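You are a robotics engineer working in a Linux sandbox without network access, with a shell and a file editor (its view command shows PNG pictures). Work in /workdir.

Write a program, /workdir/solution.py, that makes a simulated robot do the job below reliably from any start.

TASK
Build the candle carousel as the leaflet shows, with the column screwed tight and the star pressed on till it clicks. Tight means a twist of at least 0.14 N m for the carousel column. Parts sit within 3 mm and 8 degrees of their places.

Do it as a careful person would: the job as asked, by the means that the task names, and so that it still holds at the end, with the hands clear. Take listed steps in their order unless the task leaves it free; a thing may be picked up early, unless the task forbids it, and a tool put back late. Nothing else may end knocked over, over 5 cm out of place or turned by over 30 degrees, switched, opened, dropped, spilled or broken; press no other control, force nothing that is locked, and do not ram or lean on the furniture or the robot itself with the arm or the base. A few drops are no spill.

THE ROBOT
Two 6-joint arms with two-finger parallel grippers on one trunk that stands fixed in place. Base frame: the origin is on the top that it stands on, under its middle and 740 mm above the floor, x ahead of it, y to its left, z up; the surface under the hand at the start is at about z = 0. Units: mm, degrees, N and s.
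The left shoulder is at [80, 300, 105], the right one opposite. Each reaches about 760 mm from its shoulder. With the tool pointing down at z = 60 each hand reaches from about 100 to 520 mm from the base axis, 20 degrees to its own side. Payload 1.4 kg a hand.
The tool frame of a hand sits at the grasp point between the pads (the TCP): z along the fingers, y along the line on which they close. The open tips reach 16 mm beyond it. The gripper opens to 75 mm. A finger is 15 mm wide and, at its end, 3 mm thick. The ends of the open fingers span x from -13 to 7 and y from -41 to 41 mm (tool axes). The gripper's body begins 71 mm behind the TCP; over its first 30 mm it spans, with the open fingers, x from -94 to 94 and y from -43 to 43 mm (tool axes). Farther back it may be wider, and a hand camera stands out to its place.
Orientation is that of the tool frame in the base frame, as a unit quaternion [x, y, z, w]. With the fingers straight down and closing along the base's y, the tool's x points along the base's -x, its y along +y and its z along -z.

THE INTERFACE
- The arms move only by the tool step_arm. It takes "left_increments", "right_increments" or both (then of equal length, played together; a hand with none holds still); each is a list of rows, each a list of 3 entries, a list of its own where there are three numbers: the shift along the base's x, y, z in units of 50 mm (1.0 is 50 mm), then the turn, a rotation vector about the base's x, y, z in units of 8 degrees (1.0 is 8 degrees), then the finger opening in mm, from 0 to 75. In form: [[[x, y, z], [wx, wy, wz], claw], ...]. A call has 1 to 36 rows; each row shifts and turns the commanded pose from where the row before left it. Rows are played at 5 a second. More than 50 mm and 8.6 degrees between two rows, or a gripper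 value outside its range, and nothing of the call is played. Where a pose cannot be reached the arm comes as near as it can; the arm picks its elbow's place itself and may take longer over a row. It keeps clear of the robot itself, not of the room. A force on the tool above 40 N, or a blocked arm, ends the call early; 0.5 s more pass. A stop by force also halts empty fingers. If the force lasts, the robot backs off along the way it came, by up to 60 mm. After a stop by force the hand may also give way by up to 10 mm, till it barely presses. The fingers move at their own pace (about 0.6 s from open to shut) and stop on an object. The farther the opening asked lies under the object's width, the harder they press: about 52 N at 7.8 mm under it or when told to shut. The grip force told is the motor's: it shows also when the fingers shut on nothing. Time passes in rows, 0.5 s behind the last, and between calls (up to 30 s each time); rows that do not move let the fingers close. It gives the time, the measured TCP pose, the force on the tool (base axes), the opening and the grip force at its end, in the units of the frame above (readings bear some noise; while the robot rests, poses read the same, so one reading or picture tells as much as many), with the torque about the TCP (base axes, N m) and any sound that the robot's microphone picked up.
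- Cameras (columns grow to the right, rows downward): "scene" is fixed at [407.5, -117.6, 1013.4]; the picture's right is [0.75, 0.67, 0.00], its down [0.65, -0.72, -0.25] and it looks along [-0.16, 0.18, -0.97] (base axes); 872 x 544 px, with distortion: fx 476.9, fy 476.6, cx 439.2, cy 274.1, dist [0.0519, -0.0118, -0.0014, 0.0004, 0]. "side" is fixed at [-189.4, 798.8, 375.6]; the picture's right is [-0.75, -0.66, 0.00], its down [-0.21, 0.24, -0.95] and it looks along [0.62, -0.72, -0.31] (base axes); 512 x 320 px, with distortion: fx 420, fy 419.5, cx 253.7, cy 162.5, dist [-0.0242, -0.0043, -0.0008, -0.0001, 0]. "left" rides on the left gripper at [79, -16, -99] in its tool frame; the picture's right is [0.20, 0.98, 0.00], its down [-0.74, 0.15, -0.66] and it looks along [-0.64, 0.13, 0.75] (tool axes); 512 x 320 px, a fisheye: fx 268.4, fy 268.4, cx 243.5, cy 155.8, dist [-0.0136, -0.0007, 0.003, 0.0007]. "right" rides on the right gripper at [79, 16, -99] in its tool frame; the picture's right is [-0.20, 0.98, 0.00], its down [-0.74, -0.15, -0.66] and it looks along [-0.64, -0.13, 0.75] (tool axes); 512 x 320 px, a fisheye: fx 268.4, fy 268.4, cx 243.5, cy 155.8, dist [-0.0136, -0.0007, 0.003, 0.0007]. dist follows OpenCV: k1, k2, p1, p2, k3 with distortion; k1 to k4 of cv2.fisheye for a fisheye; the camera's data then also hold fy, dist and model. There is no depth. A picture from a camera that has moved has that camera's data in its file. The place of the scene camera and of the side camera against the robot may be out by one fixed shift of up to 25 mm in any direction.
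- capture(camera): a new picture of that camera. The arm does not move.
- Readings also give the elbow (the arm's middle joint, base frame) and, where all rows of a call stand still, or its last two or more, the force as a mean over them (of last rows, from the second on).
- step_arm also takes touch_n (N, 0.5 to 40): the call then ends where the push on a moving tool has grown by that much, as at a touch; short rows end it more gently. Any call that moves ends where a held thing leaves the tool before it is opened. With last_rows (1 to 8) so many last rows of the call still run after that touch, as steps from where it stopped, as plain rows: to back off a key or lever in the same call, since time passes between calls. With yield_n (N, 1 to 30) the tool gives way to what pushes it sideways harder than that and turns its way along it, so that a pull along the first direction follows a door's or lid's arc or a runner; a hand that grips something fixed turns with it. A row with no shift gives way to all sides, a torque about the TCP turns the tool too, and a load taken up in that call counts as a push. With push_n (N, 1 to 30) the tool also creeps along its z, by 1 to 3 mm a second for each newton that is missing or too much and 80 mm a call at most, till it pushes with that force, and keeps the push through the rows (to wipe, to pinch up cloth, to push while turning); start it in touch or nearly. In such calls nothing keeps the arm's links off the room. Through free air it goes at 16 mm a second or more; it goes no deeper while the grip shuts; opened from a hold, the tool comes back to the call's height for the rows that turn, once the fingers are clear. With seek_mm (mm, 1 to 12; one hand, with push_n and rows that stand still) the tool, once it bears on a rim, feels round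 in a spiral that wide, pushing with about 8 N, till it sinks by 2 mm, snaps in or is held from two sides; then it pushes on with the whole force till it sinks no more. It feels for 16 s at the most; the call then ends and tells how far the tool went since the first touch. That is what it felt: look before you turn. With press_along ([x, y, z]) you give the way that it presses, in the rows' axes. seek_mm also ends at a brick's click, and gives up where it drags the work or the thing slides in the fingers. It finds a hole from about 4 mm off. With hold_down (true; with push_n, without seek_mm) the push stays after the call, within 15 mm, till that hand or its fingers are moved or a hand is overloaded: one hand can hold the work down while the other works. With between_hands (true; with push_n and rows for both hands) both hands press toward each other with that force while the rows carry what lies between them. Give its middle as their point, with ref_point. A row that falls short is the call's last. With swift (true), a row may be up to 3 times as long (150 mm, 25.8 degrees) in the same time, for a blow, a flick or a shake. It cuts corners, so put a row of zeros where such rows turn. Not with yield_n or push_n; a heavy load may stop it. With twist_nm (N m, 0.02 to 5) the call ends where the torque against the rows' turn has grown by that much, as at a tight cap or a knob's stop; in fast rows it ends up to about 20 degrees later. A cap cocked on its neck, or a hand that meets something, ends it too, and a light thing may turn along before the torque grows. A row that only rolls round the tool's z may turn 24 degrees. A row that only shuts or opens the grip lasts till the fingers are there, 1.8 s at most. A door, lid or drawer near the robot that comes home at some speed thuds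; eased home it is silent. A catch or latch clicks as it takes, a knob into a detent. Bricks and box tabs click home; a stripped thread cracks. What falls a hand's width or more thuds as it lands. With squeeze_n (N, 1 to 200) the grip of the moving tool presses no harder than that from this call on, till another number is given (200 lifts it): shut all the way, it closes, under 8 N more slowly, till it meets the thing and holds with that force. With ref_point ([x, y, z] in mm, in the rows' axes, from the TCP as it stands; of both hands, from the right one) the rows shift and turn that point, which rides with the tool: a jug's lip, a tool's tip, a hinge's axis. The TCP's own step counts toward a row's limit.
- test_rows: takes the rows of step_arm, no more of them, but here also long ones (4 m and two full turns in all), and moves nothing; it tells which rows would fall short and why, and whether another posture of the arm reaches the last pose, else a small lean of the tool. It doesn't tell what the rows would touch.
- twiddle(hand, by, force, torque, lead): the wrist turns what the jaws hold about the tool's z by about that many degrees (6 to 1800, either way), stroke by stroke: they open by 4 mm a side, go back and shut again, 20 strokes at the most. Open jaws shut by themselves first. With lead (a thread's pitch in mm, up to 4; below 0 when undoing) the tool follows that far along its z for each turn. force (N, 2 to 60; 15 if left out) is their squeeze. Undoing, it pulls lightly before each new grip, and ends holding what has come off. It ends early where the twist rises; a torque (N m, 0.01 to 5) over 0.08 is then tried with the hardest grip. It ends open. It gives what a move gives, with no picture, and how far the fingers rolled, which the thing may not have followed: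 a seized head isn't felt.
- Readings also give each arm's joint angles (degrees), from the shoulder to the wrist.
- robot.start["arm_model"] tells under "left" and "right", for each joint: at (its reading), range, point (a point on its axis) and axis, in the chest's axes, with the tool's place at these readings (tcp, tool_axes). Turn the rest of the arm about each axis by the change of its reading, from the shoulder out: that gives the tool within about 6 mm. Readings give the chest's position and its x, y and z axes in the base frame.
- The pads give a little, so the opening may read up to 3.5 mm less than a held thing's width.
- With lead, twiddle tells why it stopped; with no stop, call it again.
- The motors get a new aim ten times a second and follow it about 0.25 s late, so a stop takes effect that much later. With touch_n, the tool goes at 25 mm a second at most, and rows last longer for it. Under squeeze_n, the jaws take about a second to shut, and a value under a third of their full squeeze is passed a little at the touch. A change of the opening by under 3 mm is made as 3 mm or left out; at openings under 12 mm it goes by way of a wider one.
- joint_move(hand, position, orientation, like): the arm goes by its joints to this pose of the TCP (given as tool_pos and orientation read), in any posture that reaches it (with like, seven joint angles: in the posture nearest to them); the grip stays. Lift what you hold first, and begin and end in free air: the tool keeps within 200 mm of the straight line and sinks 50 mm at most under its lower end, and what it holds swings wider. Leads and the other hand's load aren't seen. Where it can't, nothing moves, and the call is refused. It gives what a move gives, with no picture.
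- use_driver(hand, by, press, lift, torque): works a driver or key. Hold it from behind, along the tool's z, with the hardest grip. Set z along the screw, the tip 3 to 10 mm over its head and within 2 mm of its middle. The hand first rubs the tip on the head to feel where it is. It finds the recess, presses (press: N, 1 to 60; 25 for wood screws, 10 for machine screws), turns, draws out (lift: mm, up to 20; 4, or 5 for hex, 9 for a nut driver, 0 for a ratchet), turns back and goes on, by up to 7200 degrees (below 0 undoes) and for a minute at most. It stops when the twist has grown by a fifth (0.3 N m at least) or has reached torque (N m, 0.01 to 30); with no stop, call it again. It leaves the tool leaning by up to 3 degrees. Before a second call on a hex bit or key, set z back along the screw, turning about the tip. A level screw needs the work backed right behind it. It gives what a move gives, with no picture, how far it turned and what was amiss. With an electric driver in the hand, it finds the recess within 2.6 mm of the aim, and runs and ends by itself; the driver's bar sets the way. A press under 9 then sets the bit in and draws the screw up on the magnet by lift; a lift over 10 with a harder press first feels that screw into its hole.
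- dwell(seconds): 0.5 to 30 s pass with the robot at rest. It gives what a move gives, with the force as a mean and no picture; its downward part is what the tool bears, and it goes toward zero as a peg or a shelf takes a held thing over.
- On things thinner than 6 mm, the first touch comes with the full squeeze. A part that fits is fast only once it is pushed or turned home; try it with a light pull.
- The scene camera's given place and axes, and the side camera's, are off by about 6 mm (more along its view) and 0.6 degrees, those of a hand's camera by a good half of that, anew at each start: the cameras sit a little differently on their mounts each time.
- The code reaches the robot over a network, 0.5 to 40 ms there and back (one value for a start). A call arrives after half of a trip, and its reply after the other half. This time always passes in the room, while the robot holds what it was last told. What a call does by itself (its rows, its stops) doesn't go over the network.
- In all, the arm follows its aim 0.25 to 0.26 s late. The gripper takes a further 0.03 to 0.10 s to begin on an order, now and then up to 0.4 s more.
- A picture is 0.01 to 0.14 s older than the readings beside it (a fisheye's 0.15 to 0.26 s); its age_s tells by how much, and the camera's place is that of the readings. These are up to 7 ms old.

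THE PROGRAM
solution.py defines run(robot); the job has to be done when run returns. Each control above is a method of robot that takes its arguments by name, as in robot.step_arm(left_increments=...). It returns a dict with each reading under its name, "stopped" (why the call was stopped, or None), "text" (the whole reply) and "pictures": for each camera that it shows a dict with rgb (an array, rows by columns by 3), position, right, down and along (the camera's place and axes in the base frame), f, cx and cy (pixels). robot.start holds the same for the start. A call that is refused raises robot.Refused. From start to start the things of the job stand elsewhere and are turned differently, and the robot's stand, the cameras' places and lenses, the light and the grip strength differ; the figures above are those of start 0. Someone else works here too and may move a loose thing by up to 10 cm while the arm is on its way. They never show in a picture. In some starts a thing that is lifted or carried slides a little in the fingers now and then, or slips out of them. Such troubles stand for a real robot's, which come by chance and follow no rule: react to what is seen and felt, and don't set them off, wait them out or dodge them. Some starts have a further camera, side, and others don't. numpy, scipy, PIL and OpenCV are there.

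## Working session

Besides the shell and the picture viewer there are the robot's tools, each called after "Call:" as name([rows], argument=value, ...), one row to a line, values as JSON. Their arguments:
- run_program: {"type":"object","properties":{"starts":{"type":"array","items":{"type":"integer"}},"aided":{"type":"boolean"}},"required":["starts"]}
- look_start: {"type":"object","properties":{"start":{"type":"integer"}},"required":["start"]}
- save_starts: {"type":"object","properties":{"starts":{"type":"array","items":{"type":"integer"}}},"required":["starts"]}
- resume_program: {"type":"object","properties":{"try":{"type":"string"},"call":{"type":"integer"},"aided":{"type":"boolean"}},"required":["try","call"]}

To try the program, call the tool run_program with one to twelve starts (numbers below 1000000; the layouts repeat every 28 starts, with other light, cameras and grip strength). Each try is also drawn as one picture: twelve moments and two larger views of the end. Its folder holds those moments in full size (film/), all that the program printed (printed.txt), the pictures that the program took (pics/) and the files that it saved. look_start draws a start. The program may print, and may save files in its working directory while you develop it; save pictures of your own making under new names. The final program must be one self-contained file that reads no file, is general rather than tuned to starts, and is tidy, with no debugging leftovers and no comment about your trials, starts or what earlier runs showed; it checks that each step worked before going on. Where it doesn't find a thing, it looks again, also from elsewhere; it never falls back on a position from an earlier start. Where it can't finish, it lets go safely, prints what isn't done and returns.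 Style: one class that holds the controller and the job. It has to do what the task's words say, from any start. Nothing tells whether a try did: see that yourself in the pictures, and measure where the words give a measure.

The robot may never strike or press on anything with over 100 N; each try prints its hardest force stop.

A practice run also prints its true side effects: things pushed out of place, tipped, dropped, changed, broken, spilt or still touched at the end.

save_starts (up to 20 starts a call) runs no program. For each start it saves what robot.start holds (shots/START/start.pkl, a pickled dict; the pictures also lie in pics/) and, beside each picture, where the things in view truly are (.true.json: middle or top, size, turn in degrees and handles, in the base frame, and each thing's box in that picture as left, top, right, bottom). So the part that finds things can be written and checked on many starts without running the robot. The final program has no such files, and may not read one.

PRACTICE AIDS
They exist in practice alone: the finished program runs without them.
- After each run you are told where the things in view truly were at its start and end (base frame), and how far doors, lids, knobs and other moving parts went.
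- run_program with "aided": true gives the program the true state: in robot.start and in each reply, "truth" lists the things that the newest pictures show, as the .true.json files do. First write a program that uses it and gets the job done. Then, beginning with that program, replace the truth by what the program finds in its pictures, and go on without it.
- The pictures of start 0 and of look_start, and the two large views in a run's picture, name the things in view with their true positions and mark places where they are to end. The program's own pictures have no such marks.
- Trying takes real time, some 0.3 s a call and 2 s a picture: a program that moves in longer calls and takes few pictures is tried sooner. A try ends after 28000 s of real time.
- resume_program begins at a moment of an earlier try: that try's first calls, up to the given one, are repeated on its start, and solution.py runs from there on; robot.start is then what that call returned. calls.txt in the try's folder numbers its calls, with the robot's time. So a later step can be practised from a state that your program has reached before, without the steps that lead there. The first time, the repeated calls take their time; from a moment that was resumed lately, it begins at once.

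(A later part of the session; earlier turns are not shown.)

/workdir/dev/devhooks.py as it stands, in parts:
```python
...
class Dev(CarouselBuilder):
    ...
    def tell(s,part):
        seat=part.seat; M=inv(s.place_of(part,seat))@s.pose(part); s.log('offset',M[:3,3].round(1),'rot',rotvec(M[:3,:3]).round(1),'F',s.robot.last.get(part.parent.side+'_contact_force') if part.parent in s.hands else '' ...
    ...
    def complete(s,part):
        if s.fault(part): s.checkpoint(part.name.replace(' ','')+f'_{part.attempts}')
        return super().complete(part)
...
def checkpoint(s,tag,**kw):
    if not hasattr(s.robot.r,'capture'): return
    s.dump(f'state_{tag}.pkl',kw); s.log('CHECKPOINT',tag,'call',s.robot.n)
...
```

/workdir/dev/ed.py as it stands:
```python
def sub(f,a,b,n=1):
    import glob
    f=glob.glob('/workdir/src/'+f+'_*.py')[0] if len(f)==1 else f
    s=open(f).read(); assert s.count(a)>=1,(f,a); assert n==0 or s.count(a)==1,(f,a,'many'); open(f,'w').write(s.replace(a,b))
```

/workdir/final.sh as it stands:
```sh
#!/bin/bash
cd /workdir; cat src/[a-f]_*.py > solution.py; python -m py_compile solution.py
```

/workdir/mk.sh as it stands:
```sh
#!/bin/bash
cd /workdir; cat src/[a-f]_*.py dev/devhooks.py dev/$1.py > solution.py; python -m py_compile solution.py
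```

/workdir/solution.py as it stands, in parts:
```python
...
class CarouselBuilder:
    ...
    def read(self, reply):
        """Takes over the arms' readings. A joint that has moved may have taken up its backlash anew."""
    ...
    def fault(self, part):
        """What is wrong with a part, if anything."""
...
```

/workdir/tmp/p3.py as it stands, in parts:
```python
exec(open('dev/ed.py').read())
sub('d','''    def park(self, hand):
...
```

Call:
run_program(starts=[2016,2017,2018,2019,2020,2021,2022,2023,2024,2025,2026,2027], aided=false)

```text
start 2016: the program ran to its end; ended at 1271 s after 772 calls; force stops 0; side effects: none; picture: runs/051_start2016/film.png
truly, at the start (base frame, mm): carousel dish middle [316.0, 99.0, 21.0], turned -78.0 degrees; short red candle middle [270.0, 416.0, 51.0], turned -90.0 degrees; short red candle middle [270.0, 372.0, 51.0], turned -90.0 degrees; short red candle middle [270.0, 328.0, 51.0], turned -90.0 degrees; short red candle middle [270.0, 284.0, 51.0], turned -90.0 degrees; bell yoke middle [259.0, -118.0, 23.0], turned -17.0 degrees; chime bell middle [216.0, -197.0, 20.0], turned 78.0 degrees; chime bell middle [374.0, -283.0, 20.0], turned -86.0 degrees; carousel collar middle [379.0, 306.0, 19.0], turned 54.0 degrees; vane wheel middle [496.0, -212.0, 19.0], turned 115.0 degrees; carousel column middle [430.0, -45.0, 97.0], turned -90.0 degrees; top star middle [328.0, 465.0, 15.0], turned -45.0 degrees; candle rack middle [270.0, 350.0, 18.0], turned -90.0 degrees; carousel leaflet middle [600.0, 301.0, 133.0], turned -89.0 degrees; blue prep board middle [340.0, 100.0, 4.0], turned -90.0 degrees; grey prep board middle [205.0, 100.0, -231.0], turned -90.0 degrees
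truly, at the end (base frame, mm): carousel dish middle [316.0, 101.0, 21.0], turned -79.0 degrees; short red candle middle [265.0, 136.0, 54.0], turned -155.0 degrees; short red candle middle [351.0, 152.0, 54.0], turned -155.0 degrees; short red candle middle [281.0, 50.0, 54.0], turned -137.0 degrees; short red candle middle [367.0, 66.0, 54.0], turned -109.0 degrees; bell yoke middle [316.0, 101.0, 137.0], turned -79.0 degrees; chime bell middle [326.0, 52.0, 141.0], turned 74.0 degrees; chime bell middle [307.0, 149.0, 141.0], turned -71.0 degrees; carousel collar middle [316.0, 100.0, 153.0], turned 20.0 degrees; vane wheel middle [317.0, 101.0, 176.0], turned 145.0 degrees; carousel column middle [316.0, 101.0, 111.0], turned -65.0 degrees; top star middle [316.0, 101.0, 215.0], turned 101.0 degrees; candle rack middle [270.0, 349.0, 18.0], turned -90.0 degrees; blue prep board middle [340.0, 100.0, 4.0], turned -90.0 degrees; carousel leaflet middle [600.0, 301.0, 133.0], turned -89.0 degrees
bell: the bell is not where it was
The carousel is built.

start 2017: the program ran to its end; ended at 1323 s after 774 calls; force stops 0; side effects: none; picture: runs/051_start2017/film.png
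truly, at the start (base frame, mm): carousel dish middle [364.0, 8.0, 21.0], turned 90.0 degrees; short red candle middle [270.0, 316.0, 51.0], turned -90.0 degrees; short red candle middle [270.0, 272.0, 51.0], turned -90.0 degrees; short red candle middle [270.0, 228.0, 51.0], turned -90.0 degrees; short red candle middle [270.0, 184.0, 51.0], turned -90.0 degrees; bell yoke middle [261.0, -268.0, 23.0], turned -134.0 degrees; chime bell middle [179.0, -383.0, 17.0], turned -129.0 degrees; chime bell middle [339.0, -148.0, 20.0], turned -2.0 degrees; carousel collar middle [414.0, 153.0, 19.0], turned 8.0 degrees; vane wheel middle [466.0, -281.0, 20.0], turned 55.0 degrees; carousel column middle [430.0, -145.0, 97.0], turned -90.0 degrees; top star middle [418.0, 236.0, 15.0], turned 132.0 degrees; candle rack middle [270.0, 250.0, 18.0], turned -90.0 degrees; carousel leaflet middle [588.0, 200.0, 133.0], turned -90.0 degrees; blue prep board middle [340.0, 0.0, 4.0], turned -90.0 degrees
truly, at the end (base frame, mm): carousel dish middle [365.0, 7.0, 21.0], turned 90.0 degrees; short red candle middle [322.0, 52.0, 54.0], turned -147.0 degrees; short red candle middle [321.0, -36.0, 54.0], turned -121.0 degrees; short red candle middle [409.0, 51.0, 54.0], turned -166.0 degrees; short red candle middle [408.0, -37.0, 54.0], turned -106.0 degrees; bell yoke middle [366.0, 7.0, 137.0], turned -91.0 degrees; chime bell middle [365.0, -43.0, 141.0], turned 170.0 degrees; chime bell middle [366.0, 57.0, 141.0], turned 28.0 degrees; carousel collar middle [366.0, 7.0, 153.0], turned -16.0 degrees; vane wheel middle [366.0, 7.0, 176.0], turned 89.0 degrees; carousel column middle [365.0, 7.0, 111.0], turned -93.0 degrees; top star middle [365.0, 7.0, 215.0], turned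 89.0 degrees; candle rack middle [270.0, 248.0, 18.0], turned -90.0 degrees; carousel leaflet middle [588.0, 200.0, 133.0], turned -90.0 degrees
collar: the collar has turned in the left hand
The carousel is built.

start 2018: the program ran to its end; ended at 1277 s after 786 calls; force stops 0; side effects: none; picture: runs/051_start2018/film.png
truly, at the start (base frame, mm): carousel dish middle [340.0, 100.0, 21.0], turned -90.0 degrees; short red candle middle [270.0, 416.0, 51.0], turned -90.0 degrees; short red candle middle [270.0, 372.0, 51.0], turned -90.0 degrees; short red candle middle [270.0, 328.0, 51.0], turned -90.0 degrees; short red candle middle [270.0, 284.0, 51.0], turned -90.0 degrees; bell yoke middle [184.0, -68.0, 22.0], turned -179.0 degrees; chime bell middle [333.0, -296.0, 20.0], turned 54.0 degrees; chime bell middle [252.0, -117.0, 20.0], turned 7.0 degrees; carousel collar middle [386.0, 345.0, 19.0], turned 177.0 degrees; vane wheel middle [448.0, -166.0, 20.0], turned -171.0 degrees; carousel column middle [430.0, -45.0, 97.0], turned -90.0 degrees; top star middle [355.0, 269.0, 15.0], turned 150.0 degrees; candle rack middle [270.0, 350.0, 18.0], turned -90.0 degrees; carousel leaflet middle [598.0, 306.0, 133.0], turned -91.0 degrees; blue prep board middle [340.0, 100.0, 4.0], turned -90.0 degrees
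truly, at the end (base frame, mm): carousel dish middle [341.0, 101.0, 21.0], turned -90.0 degrees; short red candle middle [297.0, 145.0, 54.0], turned -166.0 degrees; short red candle middle [296.0, 58.0, 54.0], turned 105.0 degrees; short red candle middle [384.0, 144.0, 54.0], turned -45.0 degrees; short red candle middle [384.0, 57.0, 54.0], turned -123.0 degrees; bell yoke middle [341.0, 101.0, 137.0], turned -91.0 degrees; chime bell middle [339.0, 51.0, 141.0], turned 66.0 degrees; chime bell middle [342.0, 150.0, 141.0], turned 39.0 degrees; carousel collar middle [341.0, 101.0, 153.0], turned 133.0 degrees; vane wheel middle [340.0, 101.0, 176.0], turned -135.0 degrees; carousel column middle [341.0, 101.0, 111.0], turned -59.0 degrees; top star middle [341.0, 101.0, 215.0], turned 90.0 degrees; candle rack middle [270.0, 350.0, 18.0], turned -90.0 degrees; blue prep board middle [340.0, 100.0, 4.0], turned -90.0 degrees; carousel leaflet middle [598.0, 306.0, 133.0], turned -91.0 degrees
The carousel is built.

start 2019: the program ran to its end; ended at 1456 s after 843 calls; force stops 0; side effects: none; picture: runs/051_start2019/film.png
truly, at the start (base frame, mm): carousel dish middle [282.0, -65.0, 21.0], turned -118.0 degrees; short red candle middle [220.0, 216.0, 51.0], turned -90.0 degrees; short red candle middle [220.0, 172.0, 51.0], turned -90.0 degrees; short red candle middle [220.0, 128.0, 51.0], turned -90.0 degrees; short red candle middle [220.0, 84.0, 51.0], turned -90.0 degrees; bell yoke middle [128.0, -243.0, 18.0], turned 94.0 degrees; chime bell middle [145.0, -479.0, 20.0], turned 69.0 degrees; chime bell middle [180.0, -336.0, 20.0], turned -88.0 degrees; carousel collar middle [406.0, 199.0, 19.0], turned -80.0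 degrees; vane wheel middle [398.0, -380.0, 20.0], turned -42.0 degrees; carousel column middle [380.0, -245.0, 97.0], turned -90.0 degrees; top star middle [387.0, 252.0, 15.0], turned -39.0 degrees; carousel leaflet middle [545.0, 117.0, 133.0], turned -90.0 degrees; candle rack middle [220.0, 150.0, 18.0], turned -90.0 degrees; blue prep board middle [290.0, -100.0, 4.0], turned -90.0 degrees
truly, at the end (base frame, mm): carousel dish middle [287.0, -64.0, 21.0], turned -124.0 degrees; short red candle middle [275.0, -3.0, 54.0], turned -162.0 degrees; short red candle middle [226.0, -76.0, 54.0], turned -140.0 degrees; short red candle middle [347.0, -53.0, 54.0], turned -63.0 degrees; short red candle middle [299.0, -126.0, 54.0], turned -114.0 degrees; bell yoke middle [287.0, -65.0, 137.0], turned -124.0 degrees; chime bell middle [314.0, -24.0, 141.0], turned -160.0 degrees; chime bell middle [258.0, -107.0, 141.0], turned -49.0 degrees; carousel collar middle [287.0, -64.0, 153.0], turned -87.0 degrees; vane wheel middle [287.0, -64.0, 176.0], turned 11.0 degrees; carousel column middle [287.0, -64.0, 111.0], turned -88.0 degrees; top star middle [287.0, -64.0, 215.0], turned 55.0 degrees; candle rack middle [220.0, 147.0, 18.0], turned -90.0 degrees; blue prep board middle [290.0, -100.0, 4.0], turned -90.0 degrees; carousel leaflet middle [545.0, 117.0, 133.0], turned -90.0 degrees
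The carousel is built.

start 2020: the program ran to its end; ended at 1155 s after 699 calls; force stops 0; side effects: none; picture: runs/051_start2020/film.png
truly, at the start (base frame, mm): carousel dish middle [330.0, 1.0, 21.0], turned -90.0 degrees; short red candle middle [262.0, 317.0, 51.0], turned -90.0 degrees; short red candle middle [262.0, 273.0, 51.0], turned -90.0 degrees; short red candle middle [261.0, 229.0, 51.0], turned -90.0 degrees; short red candle middle [261.0, 185.0, 51.0], turned -90.0 degrees; bell yoke middle [293.0, -137.0, 23.0], turned 171.0 degrees; chime bell middle [189.0, -14.0, 20.0], turned 27.0 degrees; chime bell middle [312.0, -394.0, 20.0], turned 174.0 degrees; carousel collar middle [370.0, 261.0, 19.0], turned -180.0 degrees; vane wheel middle [441.0, -266.0, 20.0], turned 29.0 degrees; carousel column middle [419.0, -145.0, 97.0], turned -90.0 degrees; top star middle [361.0, 338.0, 15.0], turned 41.0 degrees; candle rack middle [262.0, 251.0, 18.0], turned -90.0 degrees; carousel leaflet middle [588.0, 200.0, 133.0], turned -90.0 degrees; blue prep board middle [330.0, 1.0, 4.0], turned -90.0 degrees
truly, at the end (base frame, mm): carousel dish middle [330.0, 0.0, 21.0], turned -91.0 degrees; short red candle middle [286.0, 44.0, 54.0], turned -168.0 degrees; short red candle middle [374.0, 43.0, 54.0], turned -47.0 degrees; short red candle middle [286.0, -43.0, 54.0], turned -121.0 degrees; short red candle middle [373.0, -44.0, 54.0], turned -104.0 degrees; bell yoke middle [330.0, 0.0, 137.0], turned 90.0 degrees; chime bell middle [330.0, 49.0, 141.0], turned 43.0 degrees; chime bell middle [330.0, -51.0, 141.0], turned -125.0 degrees; carousel collar middle [330.0, 1.0, 153.0], turned 166.0 degrees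; vane wheel middle [330.0, 1.0, 176.0], turned 90.0 degrees; carousel column middle [330.0, 0.0, 111.0], turned -75.0 degrees; top star middle [330.0, 0.0, 215.0], turned 89.0 degrees; candle rack middle [261.0, 251.0, 18.0], turned -90.0 degrees; carousel leaflet middle [588.0, 200.0, 133.0], turned -90.0 degrees
The carousel is built.

start 2021: the program ran to its end; ended at 1255 s after 747 calls; force stops 0; side effects: none; picture: runs/051_start2021/film.png
truly, at the start (base frame, mm): carousel dish middle [311.0, 113.0, 21.0], turned 32.0 degrees; short red candle middle [270.0, 416.0, 51.0], turned -90.0 degrees; short red candle middle [270.0, 372.0, 51.0], turned -90.0 degrees; short red candle middle [270.0, 328.0, 51.0], turned -90.0 degrees; short red candle middle [270.0, 284.0, 51.0], turned -90.0 degrees; bell yoke middle [221.0, -144.0, 23.0], turned 21.0 degrees; chime bell middle [316.0, -298.0, 20.0], turned -21.0 degrees; chime bell middle [215.0, -297.0, 20.0], turned -9.0 degrees; carousel collar middle [463.0, 222.0, 19.0], turned -115.0 degrees; vane wheel middle [432.0, -163.0, 20.0], turned 32.0 degrees; carousel column middle [430.0, -45.0, 97.0], turned -90.0 degrees; top star middle [369.0, 424.0, 15.0], turned -81.0 degrees; candle rack middle [270.0, 350.0, 18.0], turned -90.0 degrees; carousel leaflet middle [594.0, 300.0, 133.0], turned -89.0 degrees; blue prep board middle [340.0, 100.0, 4.0], turned -90.0 degrees
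truly, at the end (base frame, mm): carousel dish middle [311.0, 114.0, 21.0], turned 32.0 degrees; short red candle middle [250.0, 127.0, 54.0], turned -147.0 degrees; short red candle middle [325.0, 174.0, 54.0], turned -142.0 degrees; short red candle middle [297.0, 53.0, 54.0], turned -130.0 degrees; short red candle middle [372.0, 100.0, 54.0], turned -90.0 degrees; bell yoke middle [312.0, 114.0, 137.0], turned 32.0 degrees; chime bell middle [270.0, 87.0, 141.0], turned 28.0 degrees; chime bell middle [354.0, 141.0, 141.0], turned 9.0 degrees; carousel collar middle [311.0, 114.0, 153.0], turned -121.0 degrees; vane wheel middle [311.0, 113.0, 176.0], turned 30.0 degrees; carousel column middle [311.0, 114.0, 111.0], turned -57.0 degrees; top star middle [311.0, 114.0, 215.0], turned -148.0 degrees; candle rack middle [270.0, 352.0, 18.0], turned -90.0 degrees; blue prep board middle [340.0, 100.0, 4.0], turned -90.0 degrees; carousel leaflet middle [594.0, 300.0, 133.0], turned -89.0 degrees
The carousel is built.

start 2022: the program ran to its end; ended at 1461 s after 850 calls; force stops 0; side effects: none; picture: runs/051_start2022/film.png
truly, at the start (base frame, mm): carousel dish middle [282.0, 8.0, 21.0], turned -91.0 degrees; short red candle middle [217.0, 325.0, 51.0], turned -91.0 degrees; short red candle middle [216.0, 281.0, 51.0], turned -91.0 degrees; short red candle middle [216.0, 237.0, 51.0], turned -91.0 degrees; short red candle middle [215.0, 193.0, 51.0], turned -91.0 degrees; bell yoke middle [243.0, -145.0, 23.0], turned -160.0 degrees; chime bell middle [368.0, -219.0, 20.0], turned 125.0 degrees; chime bell middle [177.0, -375.0, 20.0], turned -35.0 degrees; carousel collar middle [401.0, 181.0, 19.0], turned 133.0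 degrees; vane wheel middle [346.0, -363.0, 20.0], turned -62.0 degrees; carousel column middle [370.0, -139.0, 97.0], turned -91.0 degrees; top star middle [305.0, 233.0, 15.0], turned 51.0 degrees; carousel leaflet middle [541.0, 199.0, 133.0], turned -91.0 degrees; candle rack middle [216.0, 259.0, 18.0], turned -91.0 degrees; blue prep board middle [282.0, 8.0, 4.0], turned -91.0 degrees
truly, at the end (base frame, mm): carousel dish middle [283.0, 7.0, 21.0], turned -92.0 degrees; short red candle middle [241.0, 52.0, 54.0], turned 178.0 degrees; short red candle middle [328.0, 50.0, 54.0], turned -45.0 degrees; short red candle middle [239.0, -36.0, 54.0], turned -109.0 degrees; short red candle middle [326.0, -38.0, 54.0], turned -107.0 degrees; bell yoke middle [283.0, 8.0, 137.0], turned -90.0 degrees; chime bell middle [283.0, -43.0, 141.0], turned 173.0 degrees; chime bell middle [283.0, 57.0, 141.0], turned -9.0 degrees; carousel collar middle [283.0, 8.0, 153.0], turned 148.0 degrees; vane wheel middle [284.0, 7.0, 176.0], turned -3.0 degrees; carousel column middle [283.0, 7.0, 111.0], turned -92.0 degrees; top star middle [283.0, 7.0, 215.0], turned 88.0 degrees; candle rack middle [216.0, 258.0, 18.0], turned -91.0 degrees; carousel leaflet middle [541.0, 199.0, 133.0], turned -91.0 degrees
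wheel: the right hand was held up: stopped in row 8 (right hand): the held thing left the tool; the commanded pose is now the measured one
The carousel is built.

start 2023: the program ran to its end; ended at 1276 s after 749 calls; force stops 0; side effects: none; picture: runs/051_start2023/film.png
truly, at the start (base frame, mm): carousel dish middle [290.0, -50.0, 21.0], turned -90.0 degrees; short red candle middle [220.0, 266.0, 51.0], turned -90.0 degrees; short red candle middle [220.0, 222.0, 51.0], turned -90.0 degrees; short red candle middle [220.0, 178.0, 51.0], turned -90.0 degrees; short red candle middle [220.0, 134.0, 51.0], turned -90.0 degrees; bell yoke middle [274.0, -264.0, 23.0], turned 143.0 degrees; chime bell middle [149.0, -429.0, 20.0], turned -53.0 degrees; chime bell middle [130.0, -167.0, 17.0], turned 147.0 degrees; carousel collar middle [309.0, 324.0, 19.0], turned 37.0 degrees; vane wheel middle [315.0, -436.0, 20.0], turned 152.0 degrees; carousel column middle [380.0, -195.0, 97.0], turned -90.0 degrees; top star middle [302.0, 154.0, 15.0], turned -14.0 degrees; carousel leaflet middle [553.0, 143.0, 133.0], turned -91.0 degrees; candle rack middle [220.0, 200.0, 18.0], turned -90.0 degrees; blue prep board middle [290.0, -50.0, 4.0], turned -90.0 degrees
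truly, at the end (base frame, mm): carousel dish middle [270.0, -141.0, 21.0], turned -90.0 degrees; short red candle middle [226.0, -97.0, 54.0], turned -166.0 degrees; short red candle middle [313.0, -97.0, 54.0], turned -132.0 degrees; short red candle middle [226.0, -185.0, 54.0], turned -91.0 degrees; short red candle middle [313.0, -185.0, 54.0], turned -124.0 degrees; bell yoke middle [270.0, -141.0, 137.0], turned 90.0 degrees; chime bell middle [271.0, -191.0, 141.0], turned -18.0 degrees; chime bell middle [270.0, -91.0, 141.0], turned -131.0 degrees; carousel collar middle [270.0, -141.0, 153.0], turned 44.0 degrees; vane wheel middle [270.0, -141.0, 176.0], turned -136.0 degrees; carousel column middle [270.0, -141.0, 111.0], turned -89.0 degrees; top star middle [270.0, -141.0, 215.0], turned 90.0 degrees; candle rack middle [219.0, 200.0, 18.0], turned -90.0 degrees; blue prep board middle [290.0, -50.0, 4.0], turned -90.0 degrees; carousel leaflet middle [553.0, 143.0, 133.0], turned -91.0 degrees
The carousel is built.

start 2024: the program ran to its end; ended at 1315 s after 809 calls; force stops 0; side effects: none; picture: runs/051_start2024/film.png
truly, at the start (base frame, mm): carousel dish middle [311.0, -28.0, 21.0], turned -13.0 degrees; short red candle middle [220.0, 266.0, 51.0], turned -90.0 degrees; short red candle middle [220.0, 222.0, 51.0], turned -90.0 degrees; short red candle middle [220.0, 178.0, 51.0], turned -90.0 degrees; short red candle middle [220.0, 134.0, 51.0], turned -90.0 degrees; bell yoke middle [250.0, -194.0, 23.0], turned -169.0 degrees; chime bell middle [172.0, -463.0, 17.0], turned -160.0 degrees; chime bell middle [208.0, -266.0, 20.0], turned 110.0 degrees; carousel collar middle [289.0, 297.0,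 19.0], turned -139.0 degrees; vane wheel middle [399.0, -400.0, 20.0], turned 75.0 degrees; carousel column middle [380.0, -195.0, 97.0], turned -90.0 degrees; top star middle [359.0, 177.0, 15.0], turned 7.0 degrees; candle rack middle [220.0, 200.0, 18.0], turned -90.0 degrees; carousel leaflet middle [548.0, 95.0, 133.0], turned -91.0 degrees; blue prep board middle [290.0, -50.0, 4.0], turned -90.0 degrees
truly, at the end (base frame, mm): carousel dish middle [312.0, -29.0, 21.0], turned -14.0 degrees; short red candle middle [280.0, 25.0, 54.0], turned -131.0 degrees; short red candle middle [259.0, -61.0, 54.0], turned -132.0 degrees; short red candle middle [365.0, 3.0, 54.0], turned -60.0 degrees; short red candle middle [344.0, -82.0, 54.0], turned -119.0 degrees; bell yoke middle [313.0, -29.0, 137.0], turned -104.0 degrees; chime bell middle [300.0, -77.0, 141.0], turned -56.0 degrees; chime bell middle [324.0, 19.0, 141.0], turned 140.0 degrees; carousel collar middle [312.0, -28.0, 153.0], turned 179.0 degrees; vane wheel middle [313.0, -29.0, 176.0], turned 120.0 degrees; carousel column middle [312.0, -29.0, 111.0], turned -72.0 degrees; top star middle [312.0, -29.0, 215.0], turned 76.0 degrees; candle rack middle [219.0, 197.0, 18.0], turned -89.0 degrees; blue prep board middle [290.0, -50.0, 4.0], turned -90.0 degrees
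yoke: no grip brings the yoke to its place
yoke: no grip brings the yoke to its place
yoke: no grip brings the yoke to its place
yoke: no grip brings the yoke to its place
yoke: no grip brings the yoke to its place
yoke: no grip brings the yoke to its place
yoke: no grip brings the yoke to its place
Not done: the yoke does not sit true

start 2025: the program ran to its end; ended at 1342 s after 733 calls; force stops 0; side effects: none; picture: runs/051_start2025/film.png
truly, at the start (base frame, mm): carousel dish middle [290.0, 150.0, 21.0], turned -90.0 degrees; short red candle middle [220.0, 466.0, 51.0], turned -90.0 degrees; short red candle middle [220.0, 422.0, 51.0], turned -90.0 degrees; short red candle middle [220.0, 378.0, 51.0], turned -90.0 degrees; short red candle middle [220.0, 334.0, 51.0], turned -90.0 degrees; bell yoke middle [134.0, -11.0, 22.0], turned -154.0 degrees; chime bell middle [157.0, -238.0, 20.0], turned 51.0 degrees; chime bell middle [265.0, 8.0, 20.0], turned -30.0 degrees; carousel collar middle [384.0, 308.0, 19.0], turned -91.0 degrees; vane wheel middle [362.0, -192.0, 20.0], turned -164.0 degrees; carousel column middle [380.0, 5.0, 97.0], turned -90.0 degrees; top star middle [326.0, 312.0, 15.0], turned 89.0 degrees; carousel leaflet middle [550.0, 377.0, 133.0], turned -89.0 degrees; blue prep board middle [290.0, 150.0, 4.0], turned -90.0 degrees; candle rack middle [220.0, 400.0, 18.0], turned -90.0 degrees
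truly, at the end (base frame, mm): carousel dish middle [290.0, 150.0, 21.0], turned -90.0 degrees; short red candle middle [246.0, 194.0, 54.0], turned -75.0 degrees; short red candle middle [247.0, 107.0, 54.0], turned 106.0 degrees; short red candle middle [334.0, 194.0, 54.0], turned -164.0 degrees; short red candle middle [334.0, 107.0, 54.0], turned -92.0 degrees; bell yoke middle [291.0, 150.0, 137.0], turned -88.0 degrees; chime bell middle [293.0, 100.0, 141.0], turned -173.0 degrees; chime bell middle [289.0, 200.0, 141.0], turned 5.0 degrees; carousel collar middle [291.0, 150.0, 153.0], turned -105.0 degrees; vane wheel middle [291.0, 150.0, 176.0], turned -135.0 degrees; carousel column middle [290.0, 150.0, 111.0], turned -75.0 degrees; top star middle [290.0, 150.0, 215.0], turned 89.0 degrees; candle rack middle [220.0, 400.0, 18.0], turned -90.0 degrees; blue prep board middle [290.0, 150.0, 4.0], turned -90.0 degrees; carousel leaflet middle [550.0, 377.0, 133.0], turned -89.0 degrees
The carousel is built.

start 2026: the program ran to its end; ended at 1296 s after 755 calls; force stops 0; side effects: none; picture: runs/051_start2026/film.png
truly, at the start (base frame, mm): carousel dish middle [323.0, -18.0, 21.0], turned -90.0 degrees; short red candle middle [254.0, 298.0, 51.0], turned -90.0 degrees; short red candle middle [253.0, 254.0, 51.0], turned -90.0 degrees; short red candle middle [253.0, 210.0, 51.0], turned -90.0 degrees; short red candle middle [253.0, 166.0, 51.0], turned -90.0 degrees; bell yoke middle [212.0, -168.0, 23.0], turned -158.0 degrees; chime bell middle [214.0, -416.0, 20.0], turned -151.0 degrees; chime bell middle [202.0, -342.0, 20.0], turned -168.0 degrees; carousel collar middle [367.0, 216.0, 19.0], turned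 -35.0 degrees; vane wheel middle [451.0, -292.0, 20.0], turned -127.0 degrees; carousel column middle [413.0, -163.0, 97.0], turned -90.0 degrees; top star middle [441.0, 172.0, 15.0], turned 104.0 degrees; candle rack middle [253.0, 232.0, 18.0], turned -90.0 degrees; carousel leaflet middle [596.0, 122.0, 133.0], turned -87.0 degrees; blue prep board middle [323.0, -18.0, 4.0], turned -90.0 degrees
truly, at the end (base frame, mm): carousel dish middle [324.0, -18.0, 21.0], turned -91.0 degrees; short red candle middle [280.0, 26.0, 54.0], turned -73.0 degrees; short red candle middle [368.0, 25.0, 54.0], turned -179.0 degrees; short red candle middle [279.0, -62.0, 54.0], turned -123.0 degrees; short red candle middle [366.0, -63.0, 54.0], turned -106.0 degrees; bell yoke middle [323.0, -18.0, 137.0], turned -89.0 degrees; chime bell middle [323.0, 32.0, 141.0], turned -92.0 degrees; chime bell middle [324.0, -69.0, 141.0], turned 159.0 degrees; carousel collar middle [324.0, -18.0, 153.0], turned -54.0 degrees; vane wheel middle [324.0, -18.0, 176.0], turned -91.0 degrees; carousel column middle [324.0, -18.0, 111.0], turned -77.0 degrees; top star middle [324.0, -18.0, 215.0], turned 89.0 degrees; candle rack middle [251.0, 234.0, 18.0], turned -90.0 degrees
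The carousel is built.

start 2027: the program ran to its end; ended at 1597 s after 933 calls; force stops 0; side effects: none; picture: runs/051_start2027/film.png
truly, at the start (base frame, mm): carousel dish middle [344.0, 90.0, 21.0], turned -22.0 degrees; short red candle middle [252.0, 409.0, 51.0], turned -89.0 degrees; short red candle middle [253.0, 365.0, 51.0], turned -89.0 degrees; short red candle middle [254.0, 321.0, 51.0], turned -89.0 degrees; short red candle middle [255.0, 277.0, 51.0], turned -89.0 degrees; bell yoke middle [254.0, -338.0, 11.0], turned 3.0 degrees; chime bell middle [196.0, -214.0, 20.0], turned 40.0 degrees; chime bell middle [190.0, 17.0, 20.0], turned 98.0 degrees; carousel collar middle [390.0, 271.0, 19.0], turned -116.0 degrees; vane wheel middle [442.0, -210.0, 20.0], turned 161.0 degrees; carousel column middle [421.0, -49.0, 97.0], turned -89.0 degrees; top star middle [441.0, 244.0, 15.0], turned 86.0 degrees; candle rack middle [253.0, 343.0, 18.0], turned -89.0 degrees; carousel leaflet middle [600.0, 337.0, 133.0], turned -91.0 degrees; blue prep board middle [328.0, 94.0, 4.0], turned -89.0 degrees
truly, at the end (base frame, mm): carousel dish middle [345.0, 92.0, 21.0], turned -23.0 degrees; short red candle middle [321.0, 149.0, 54.0], turned -31.0 degrees; short red candle middle [287.0, 68.0, 54.0], turned 157.0 degrees; short red candle middle [402.0, 115.0, 54.0], turned -79.0 degrees; short red candle middle [368.0, 34.0, 54.0], turned -114.0 degrees; bell yoke middle [345.0, 92.0, 137.0], turned 157.0 degrees; chime bell middle [300.0, 112.0, 141.0], turned 77.0 degrees; chime bell middle [391.0, 72.0, 141.0], turned 74.0 degrees; carousel collar middle [345.0, 92.0, 153.0], turned -157.0 degrees;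 vane wheel middle [345.0, 91.0, 176.0], turned -159.0 degrees; carousel column middle [345.0, 92.0, 111.0], turned -66.0 degrees; top star middle [345.0, 92.0, 215.0], turned 157.0 degrees; candle rack middle [252.0, 342.0, 18.0], turned -88.0 degrees; blue prep board middle [328.0, 94.0, 4.0], turned -89.0 degrees; carousel leaflet middle [600.0, 337.0, 133.0], turned -91.0 degrees
candle 4: the candle 4 needs another grip
The carousel is built.
```

View /workdir/runs/051_start2024/film.png

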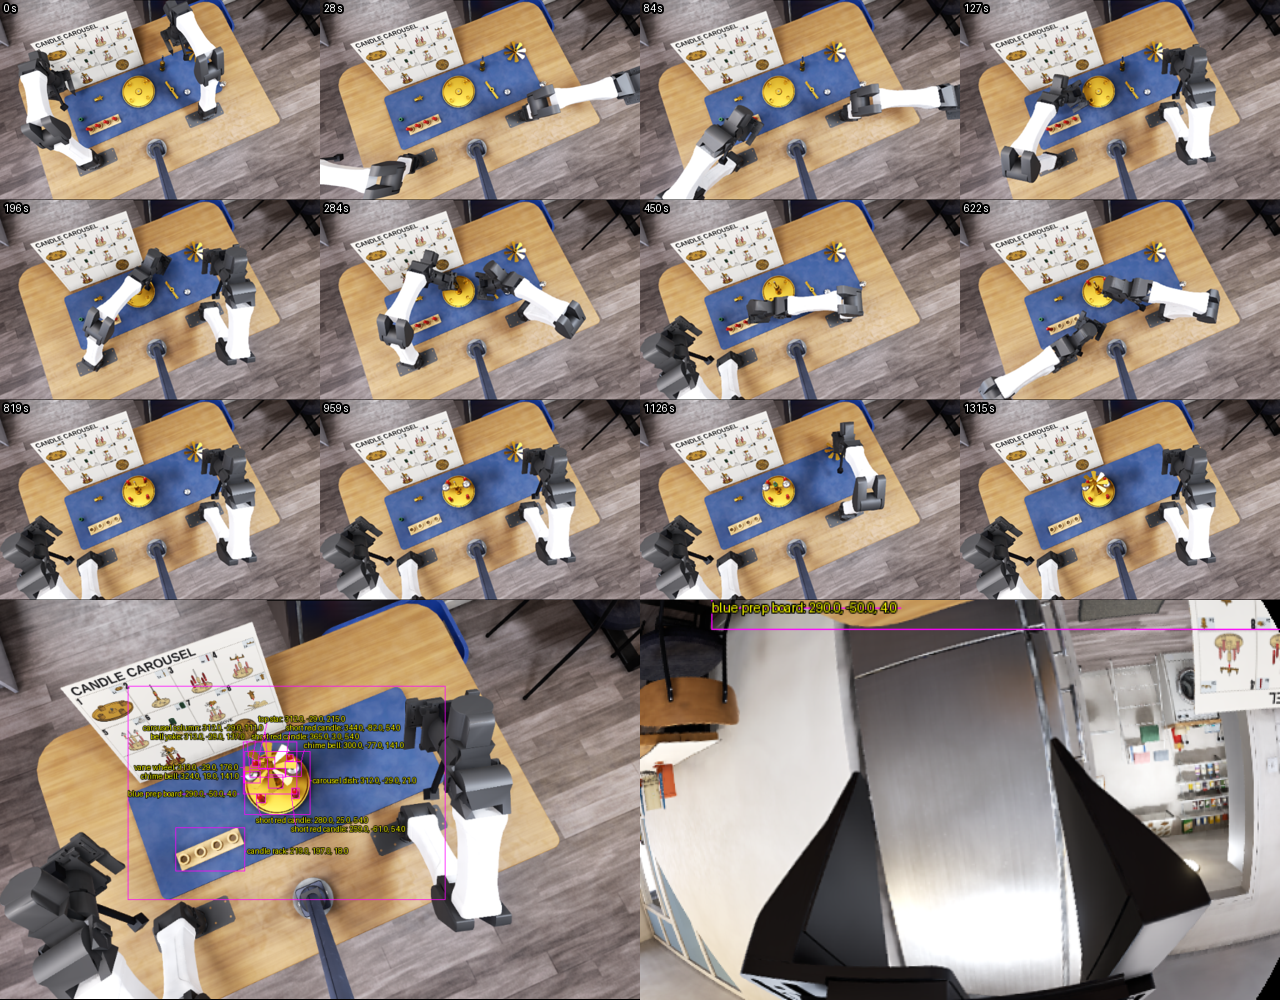

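View /workdir/runs/051_start2023/film.png

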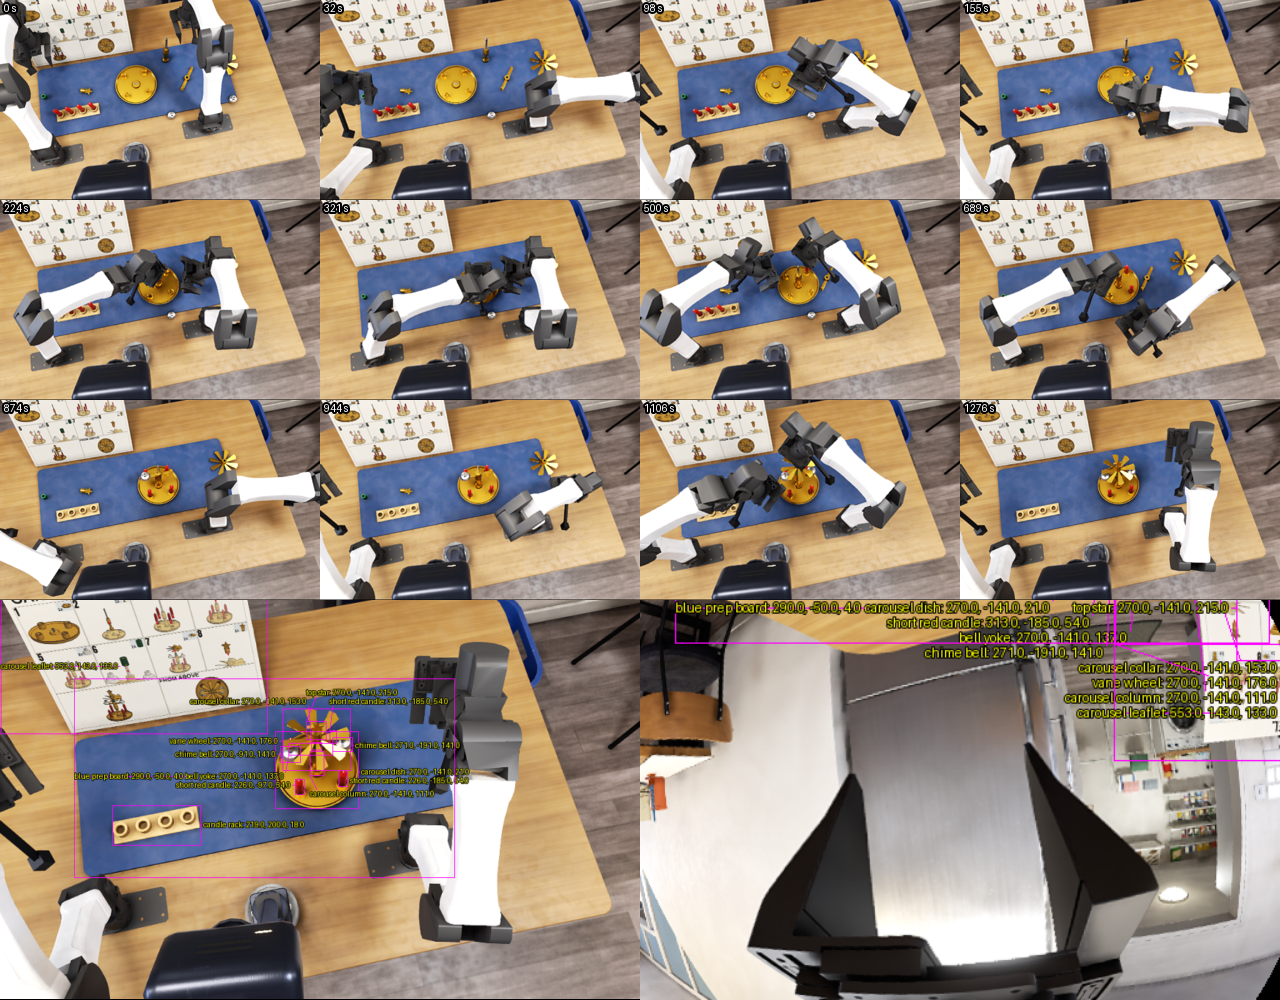

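```bash
cd /workdir; tail -42 runs/051_start2024/calls.txt | tr '\n' ';'; echo; ls runs/051_start2024/pics | grep png | tail -14; sed -n 55,92p src/e_find.py; grep -n "def observe" -A22 src/*.py | cut -d- -f3- | cut -c1-140
```

```text
768 1254.2 s capture;769 1256.9 s step_arm;770 1261.2 s step_arm;771 1261.9 s joint_move;772 1262.0 s capture;773 1262.0 s capture;774 1264.2 s step_arm;775 1264.3 s capture;776 1264.3 s capture;777 1268.8 s step_arm;778 1269.5 s joint_move;779 1270.8 s step_arm;780 1271.8 s step_arm;781 1272.7 s step_arm;782 1273.7 s step_arm;783 1275.3 s step_arm;784 1276.0 s step_arm;785 1279.0 s step_arm;786 1279.0 s capture;787 1279.0 s capture;788 1283.9 s step_arm;789 1284.7 s joint_move;790 1285.6 s step_arm;791 1290.1 s step_arm;792 1290.8 s joint_move;793 1290.9 s capture;794 1295.8 s step_arm;795 1296.5 s joint_move;796 1300.7 s step_arm;797 1301.4 s joint_move;798 1301.4 s capture;799 1303.8 s step_arm;800 1304.5 s joint_move;801 1304.5 s capture;802 1305.3 s capture;803 1306.1 s capture;804 1306.9 s capture;805 1307.7 s capture;806 1308.4 s capture;807 1309.2 s capture;808 1314.3 s step_arm;809 1315.1 s joint_move;
827_right.png
829_left.png
830_right.png
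840_left.png
841_right.png
847_left.png
852_right.png
855_right.png
856_right.png
857_right.png
858_right.png
859_right.png
860_right.png
861_right.png
    def recover(self, views, thing, doubt=12):
        """Looks for a thing close to its believed pose: slid in the fingers, turned on its seat or shifted."""
        covariance = self.covariance.copy()
        if thing.parent in self.hands:
            self.loosen(thing, (3, 0.3, 3, 1, 6, 3), PAD)
            pivot, axes = carry(inv(thing.local), PAD), self.pose(thing.parent)[:3, :3]
            fit = self.regain(views, thing, (6, 1, 6, 1, 12, 5), pivot, axes)
        elif thing is self.column and thing.parent:
            return self.recover(views, self.dish, doubt) and not self.observe(views, thing)
        elif thing.parent:
            self.loosen(thing, (doubt / 12, doubt / 12, doubt / 12, 3, 3, 8))
            fit = self.regain(views, thing, (doubt / 4, doubt / 4, doubt / 4, 4, 4, doubt + 2), 10 * UP)
        else:
            self.loosen(thing, (4, 4, *self.leeway(thing) / 3, 3))
            fit = self.regain(views, thing, (doubt, doubt, *self.leeway(thing), 8), thing.kind.body.middle)
        least = CLEAR + 0.05 if thing.lost and thing.kind.hold else CLEAR - 0.02 if thing is self.dish else FAINT
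        if fit.scores[thing.name] < least or fit.counts[thing.name] < 30:
            self.covariance = covariance
            return False
        self.accept(fit)
        return True

    def cover(self, view, thing, points, radius=None):
        """The pixels within the outline of some points of a thing, or within a radius of any of them."""
        local, mask = carry(inv(self.pose(view.eye)) @ self.pose(thing), points), np.zeros(view.open.shape, np.uint8)
        local = local[local[:, 2] > 0.3 * norm(local)]
        pixels = project(view.picture, local).round().astype(np.int32)
        if radius:
            for pixel, distance in zip(pixels.tolist(), norm(local)):
                cv2.circle(mask, pixel, int(radius * view.picture["f"] / distance), 1, -1)
        elif len(pixels):
            cv2.fillConvexPoly(mask, cv2.convexHull(pixels), 1)
        return cv2.dilate(mask, np.ones((5, 5))) > 0

    def colours(self, view, thing):
        """Which pixels have which paint; those that another known thing covers tell nothing.

        A part that has been handled may have fallen into the dish, where brass shows only by its shading.
src/c_see.py:240:    def observe(self, views, *wanted):
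        """Updates the state from the wanted things and those around them; tells which wanted ones are amiss.

        The last one has to be in view; the others count only if they are.
        """
        eyes = np.array([self.pose(view.eye)[:3, 3] for view in views])
        nodes = list(wanted)
        for thing in self.things:
            near = norm(eyes - self.pose(thing)[:3, 3]).min() < 380
            if thing not in wanted and (near or thing is self.mat) and thing is not self.leaflet and not thing.lost:
                nodes.append(thing)
            if thing.parent is None:
                self.loosen(thing, (0.1, 0.1, 0.01, 0.01, 0.01, 0.05))
        fit = self.refine(views, nodes)
        built = [node.name for node in nodes if self.rides_on(node, self.dish) and not node.lost
                 and (node is not wanted[-1] or node is self.column)]
        firm = sum((fit.scores[name] - 0.36) * fit.counts[name] for name in built) > 0
        seen = [node for node in nodes if fit.scores[node.name] > (0.2 if firm and node.name in built else CLEAR)]
        amiss = [node for node in wanted if node not in seen and (fit.counts[node.name] > 60 or node is wanted[-1])]
        if any(fit.counts[node.name] for node in nodes if node not in seen):
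            fit = self.refine(views, seen, fit.change, 2.0, 4)
        self.accept(fit)
        return amiss
```

```bash
cd /workdir && cat > tmp/p4.py <<'EOF'
exec(open('dev/ed.py').read())
sub('dev/devhooks.py','''        if s.fault(part): s.checkpoint(''','''        if s.fault(part)=='does not sit true': s.tell(part)
        if s.fault(part): s.checkpoint(''')
EOF
python tmp/p4.py; ./mk.sh t_all
```

```text
(no output)
```

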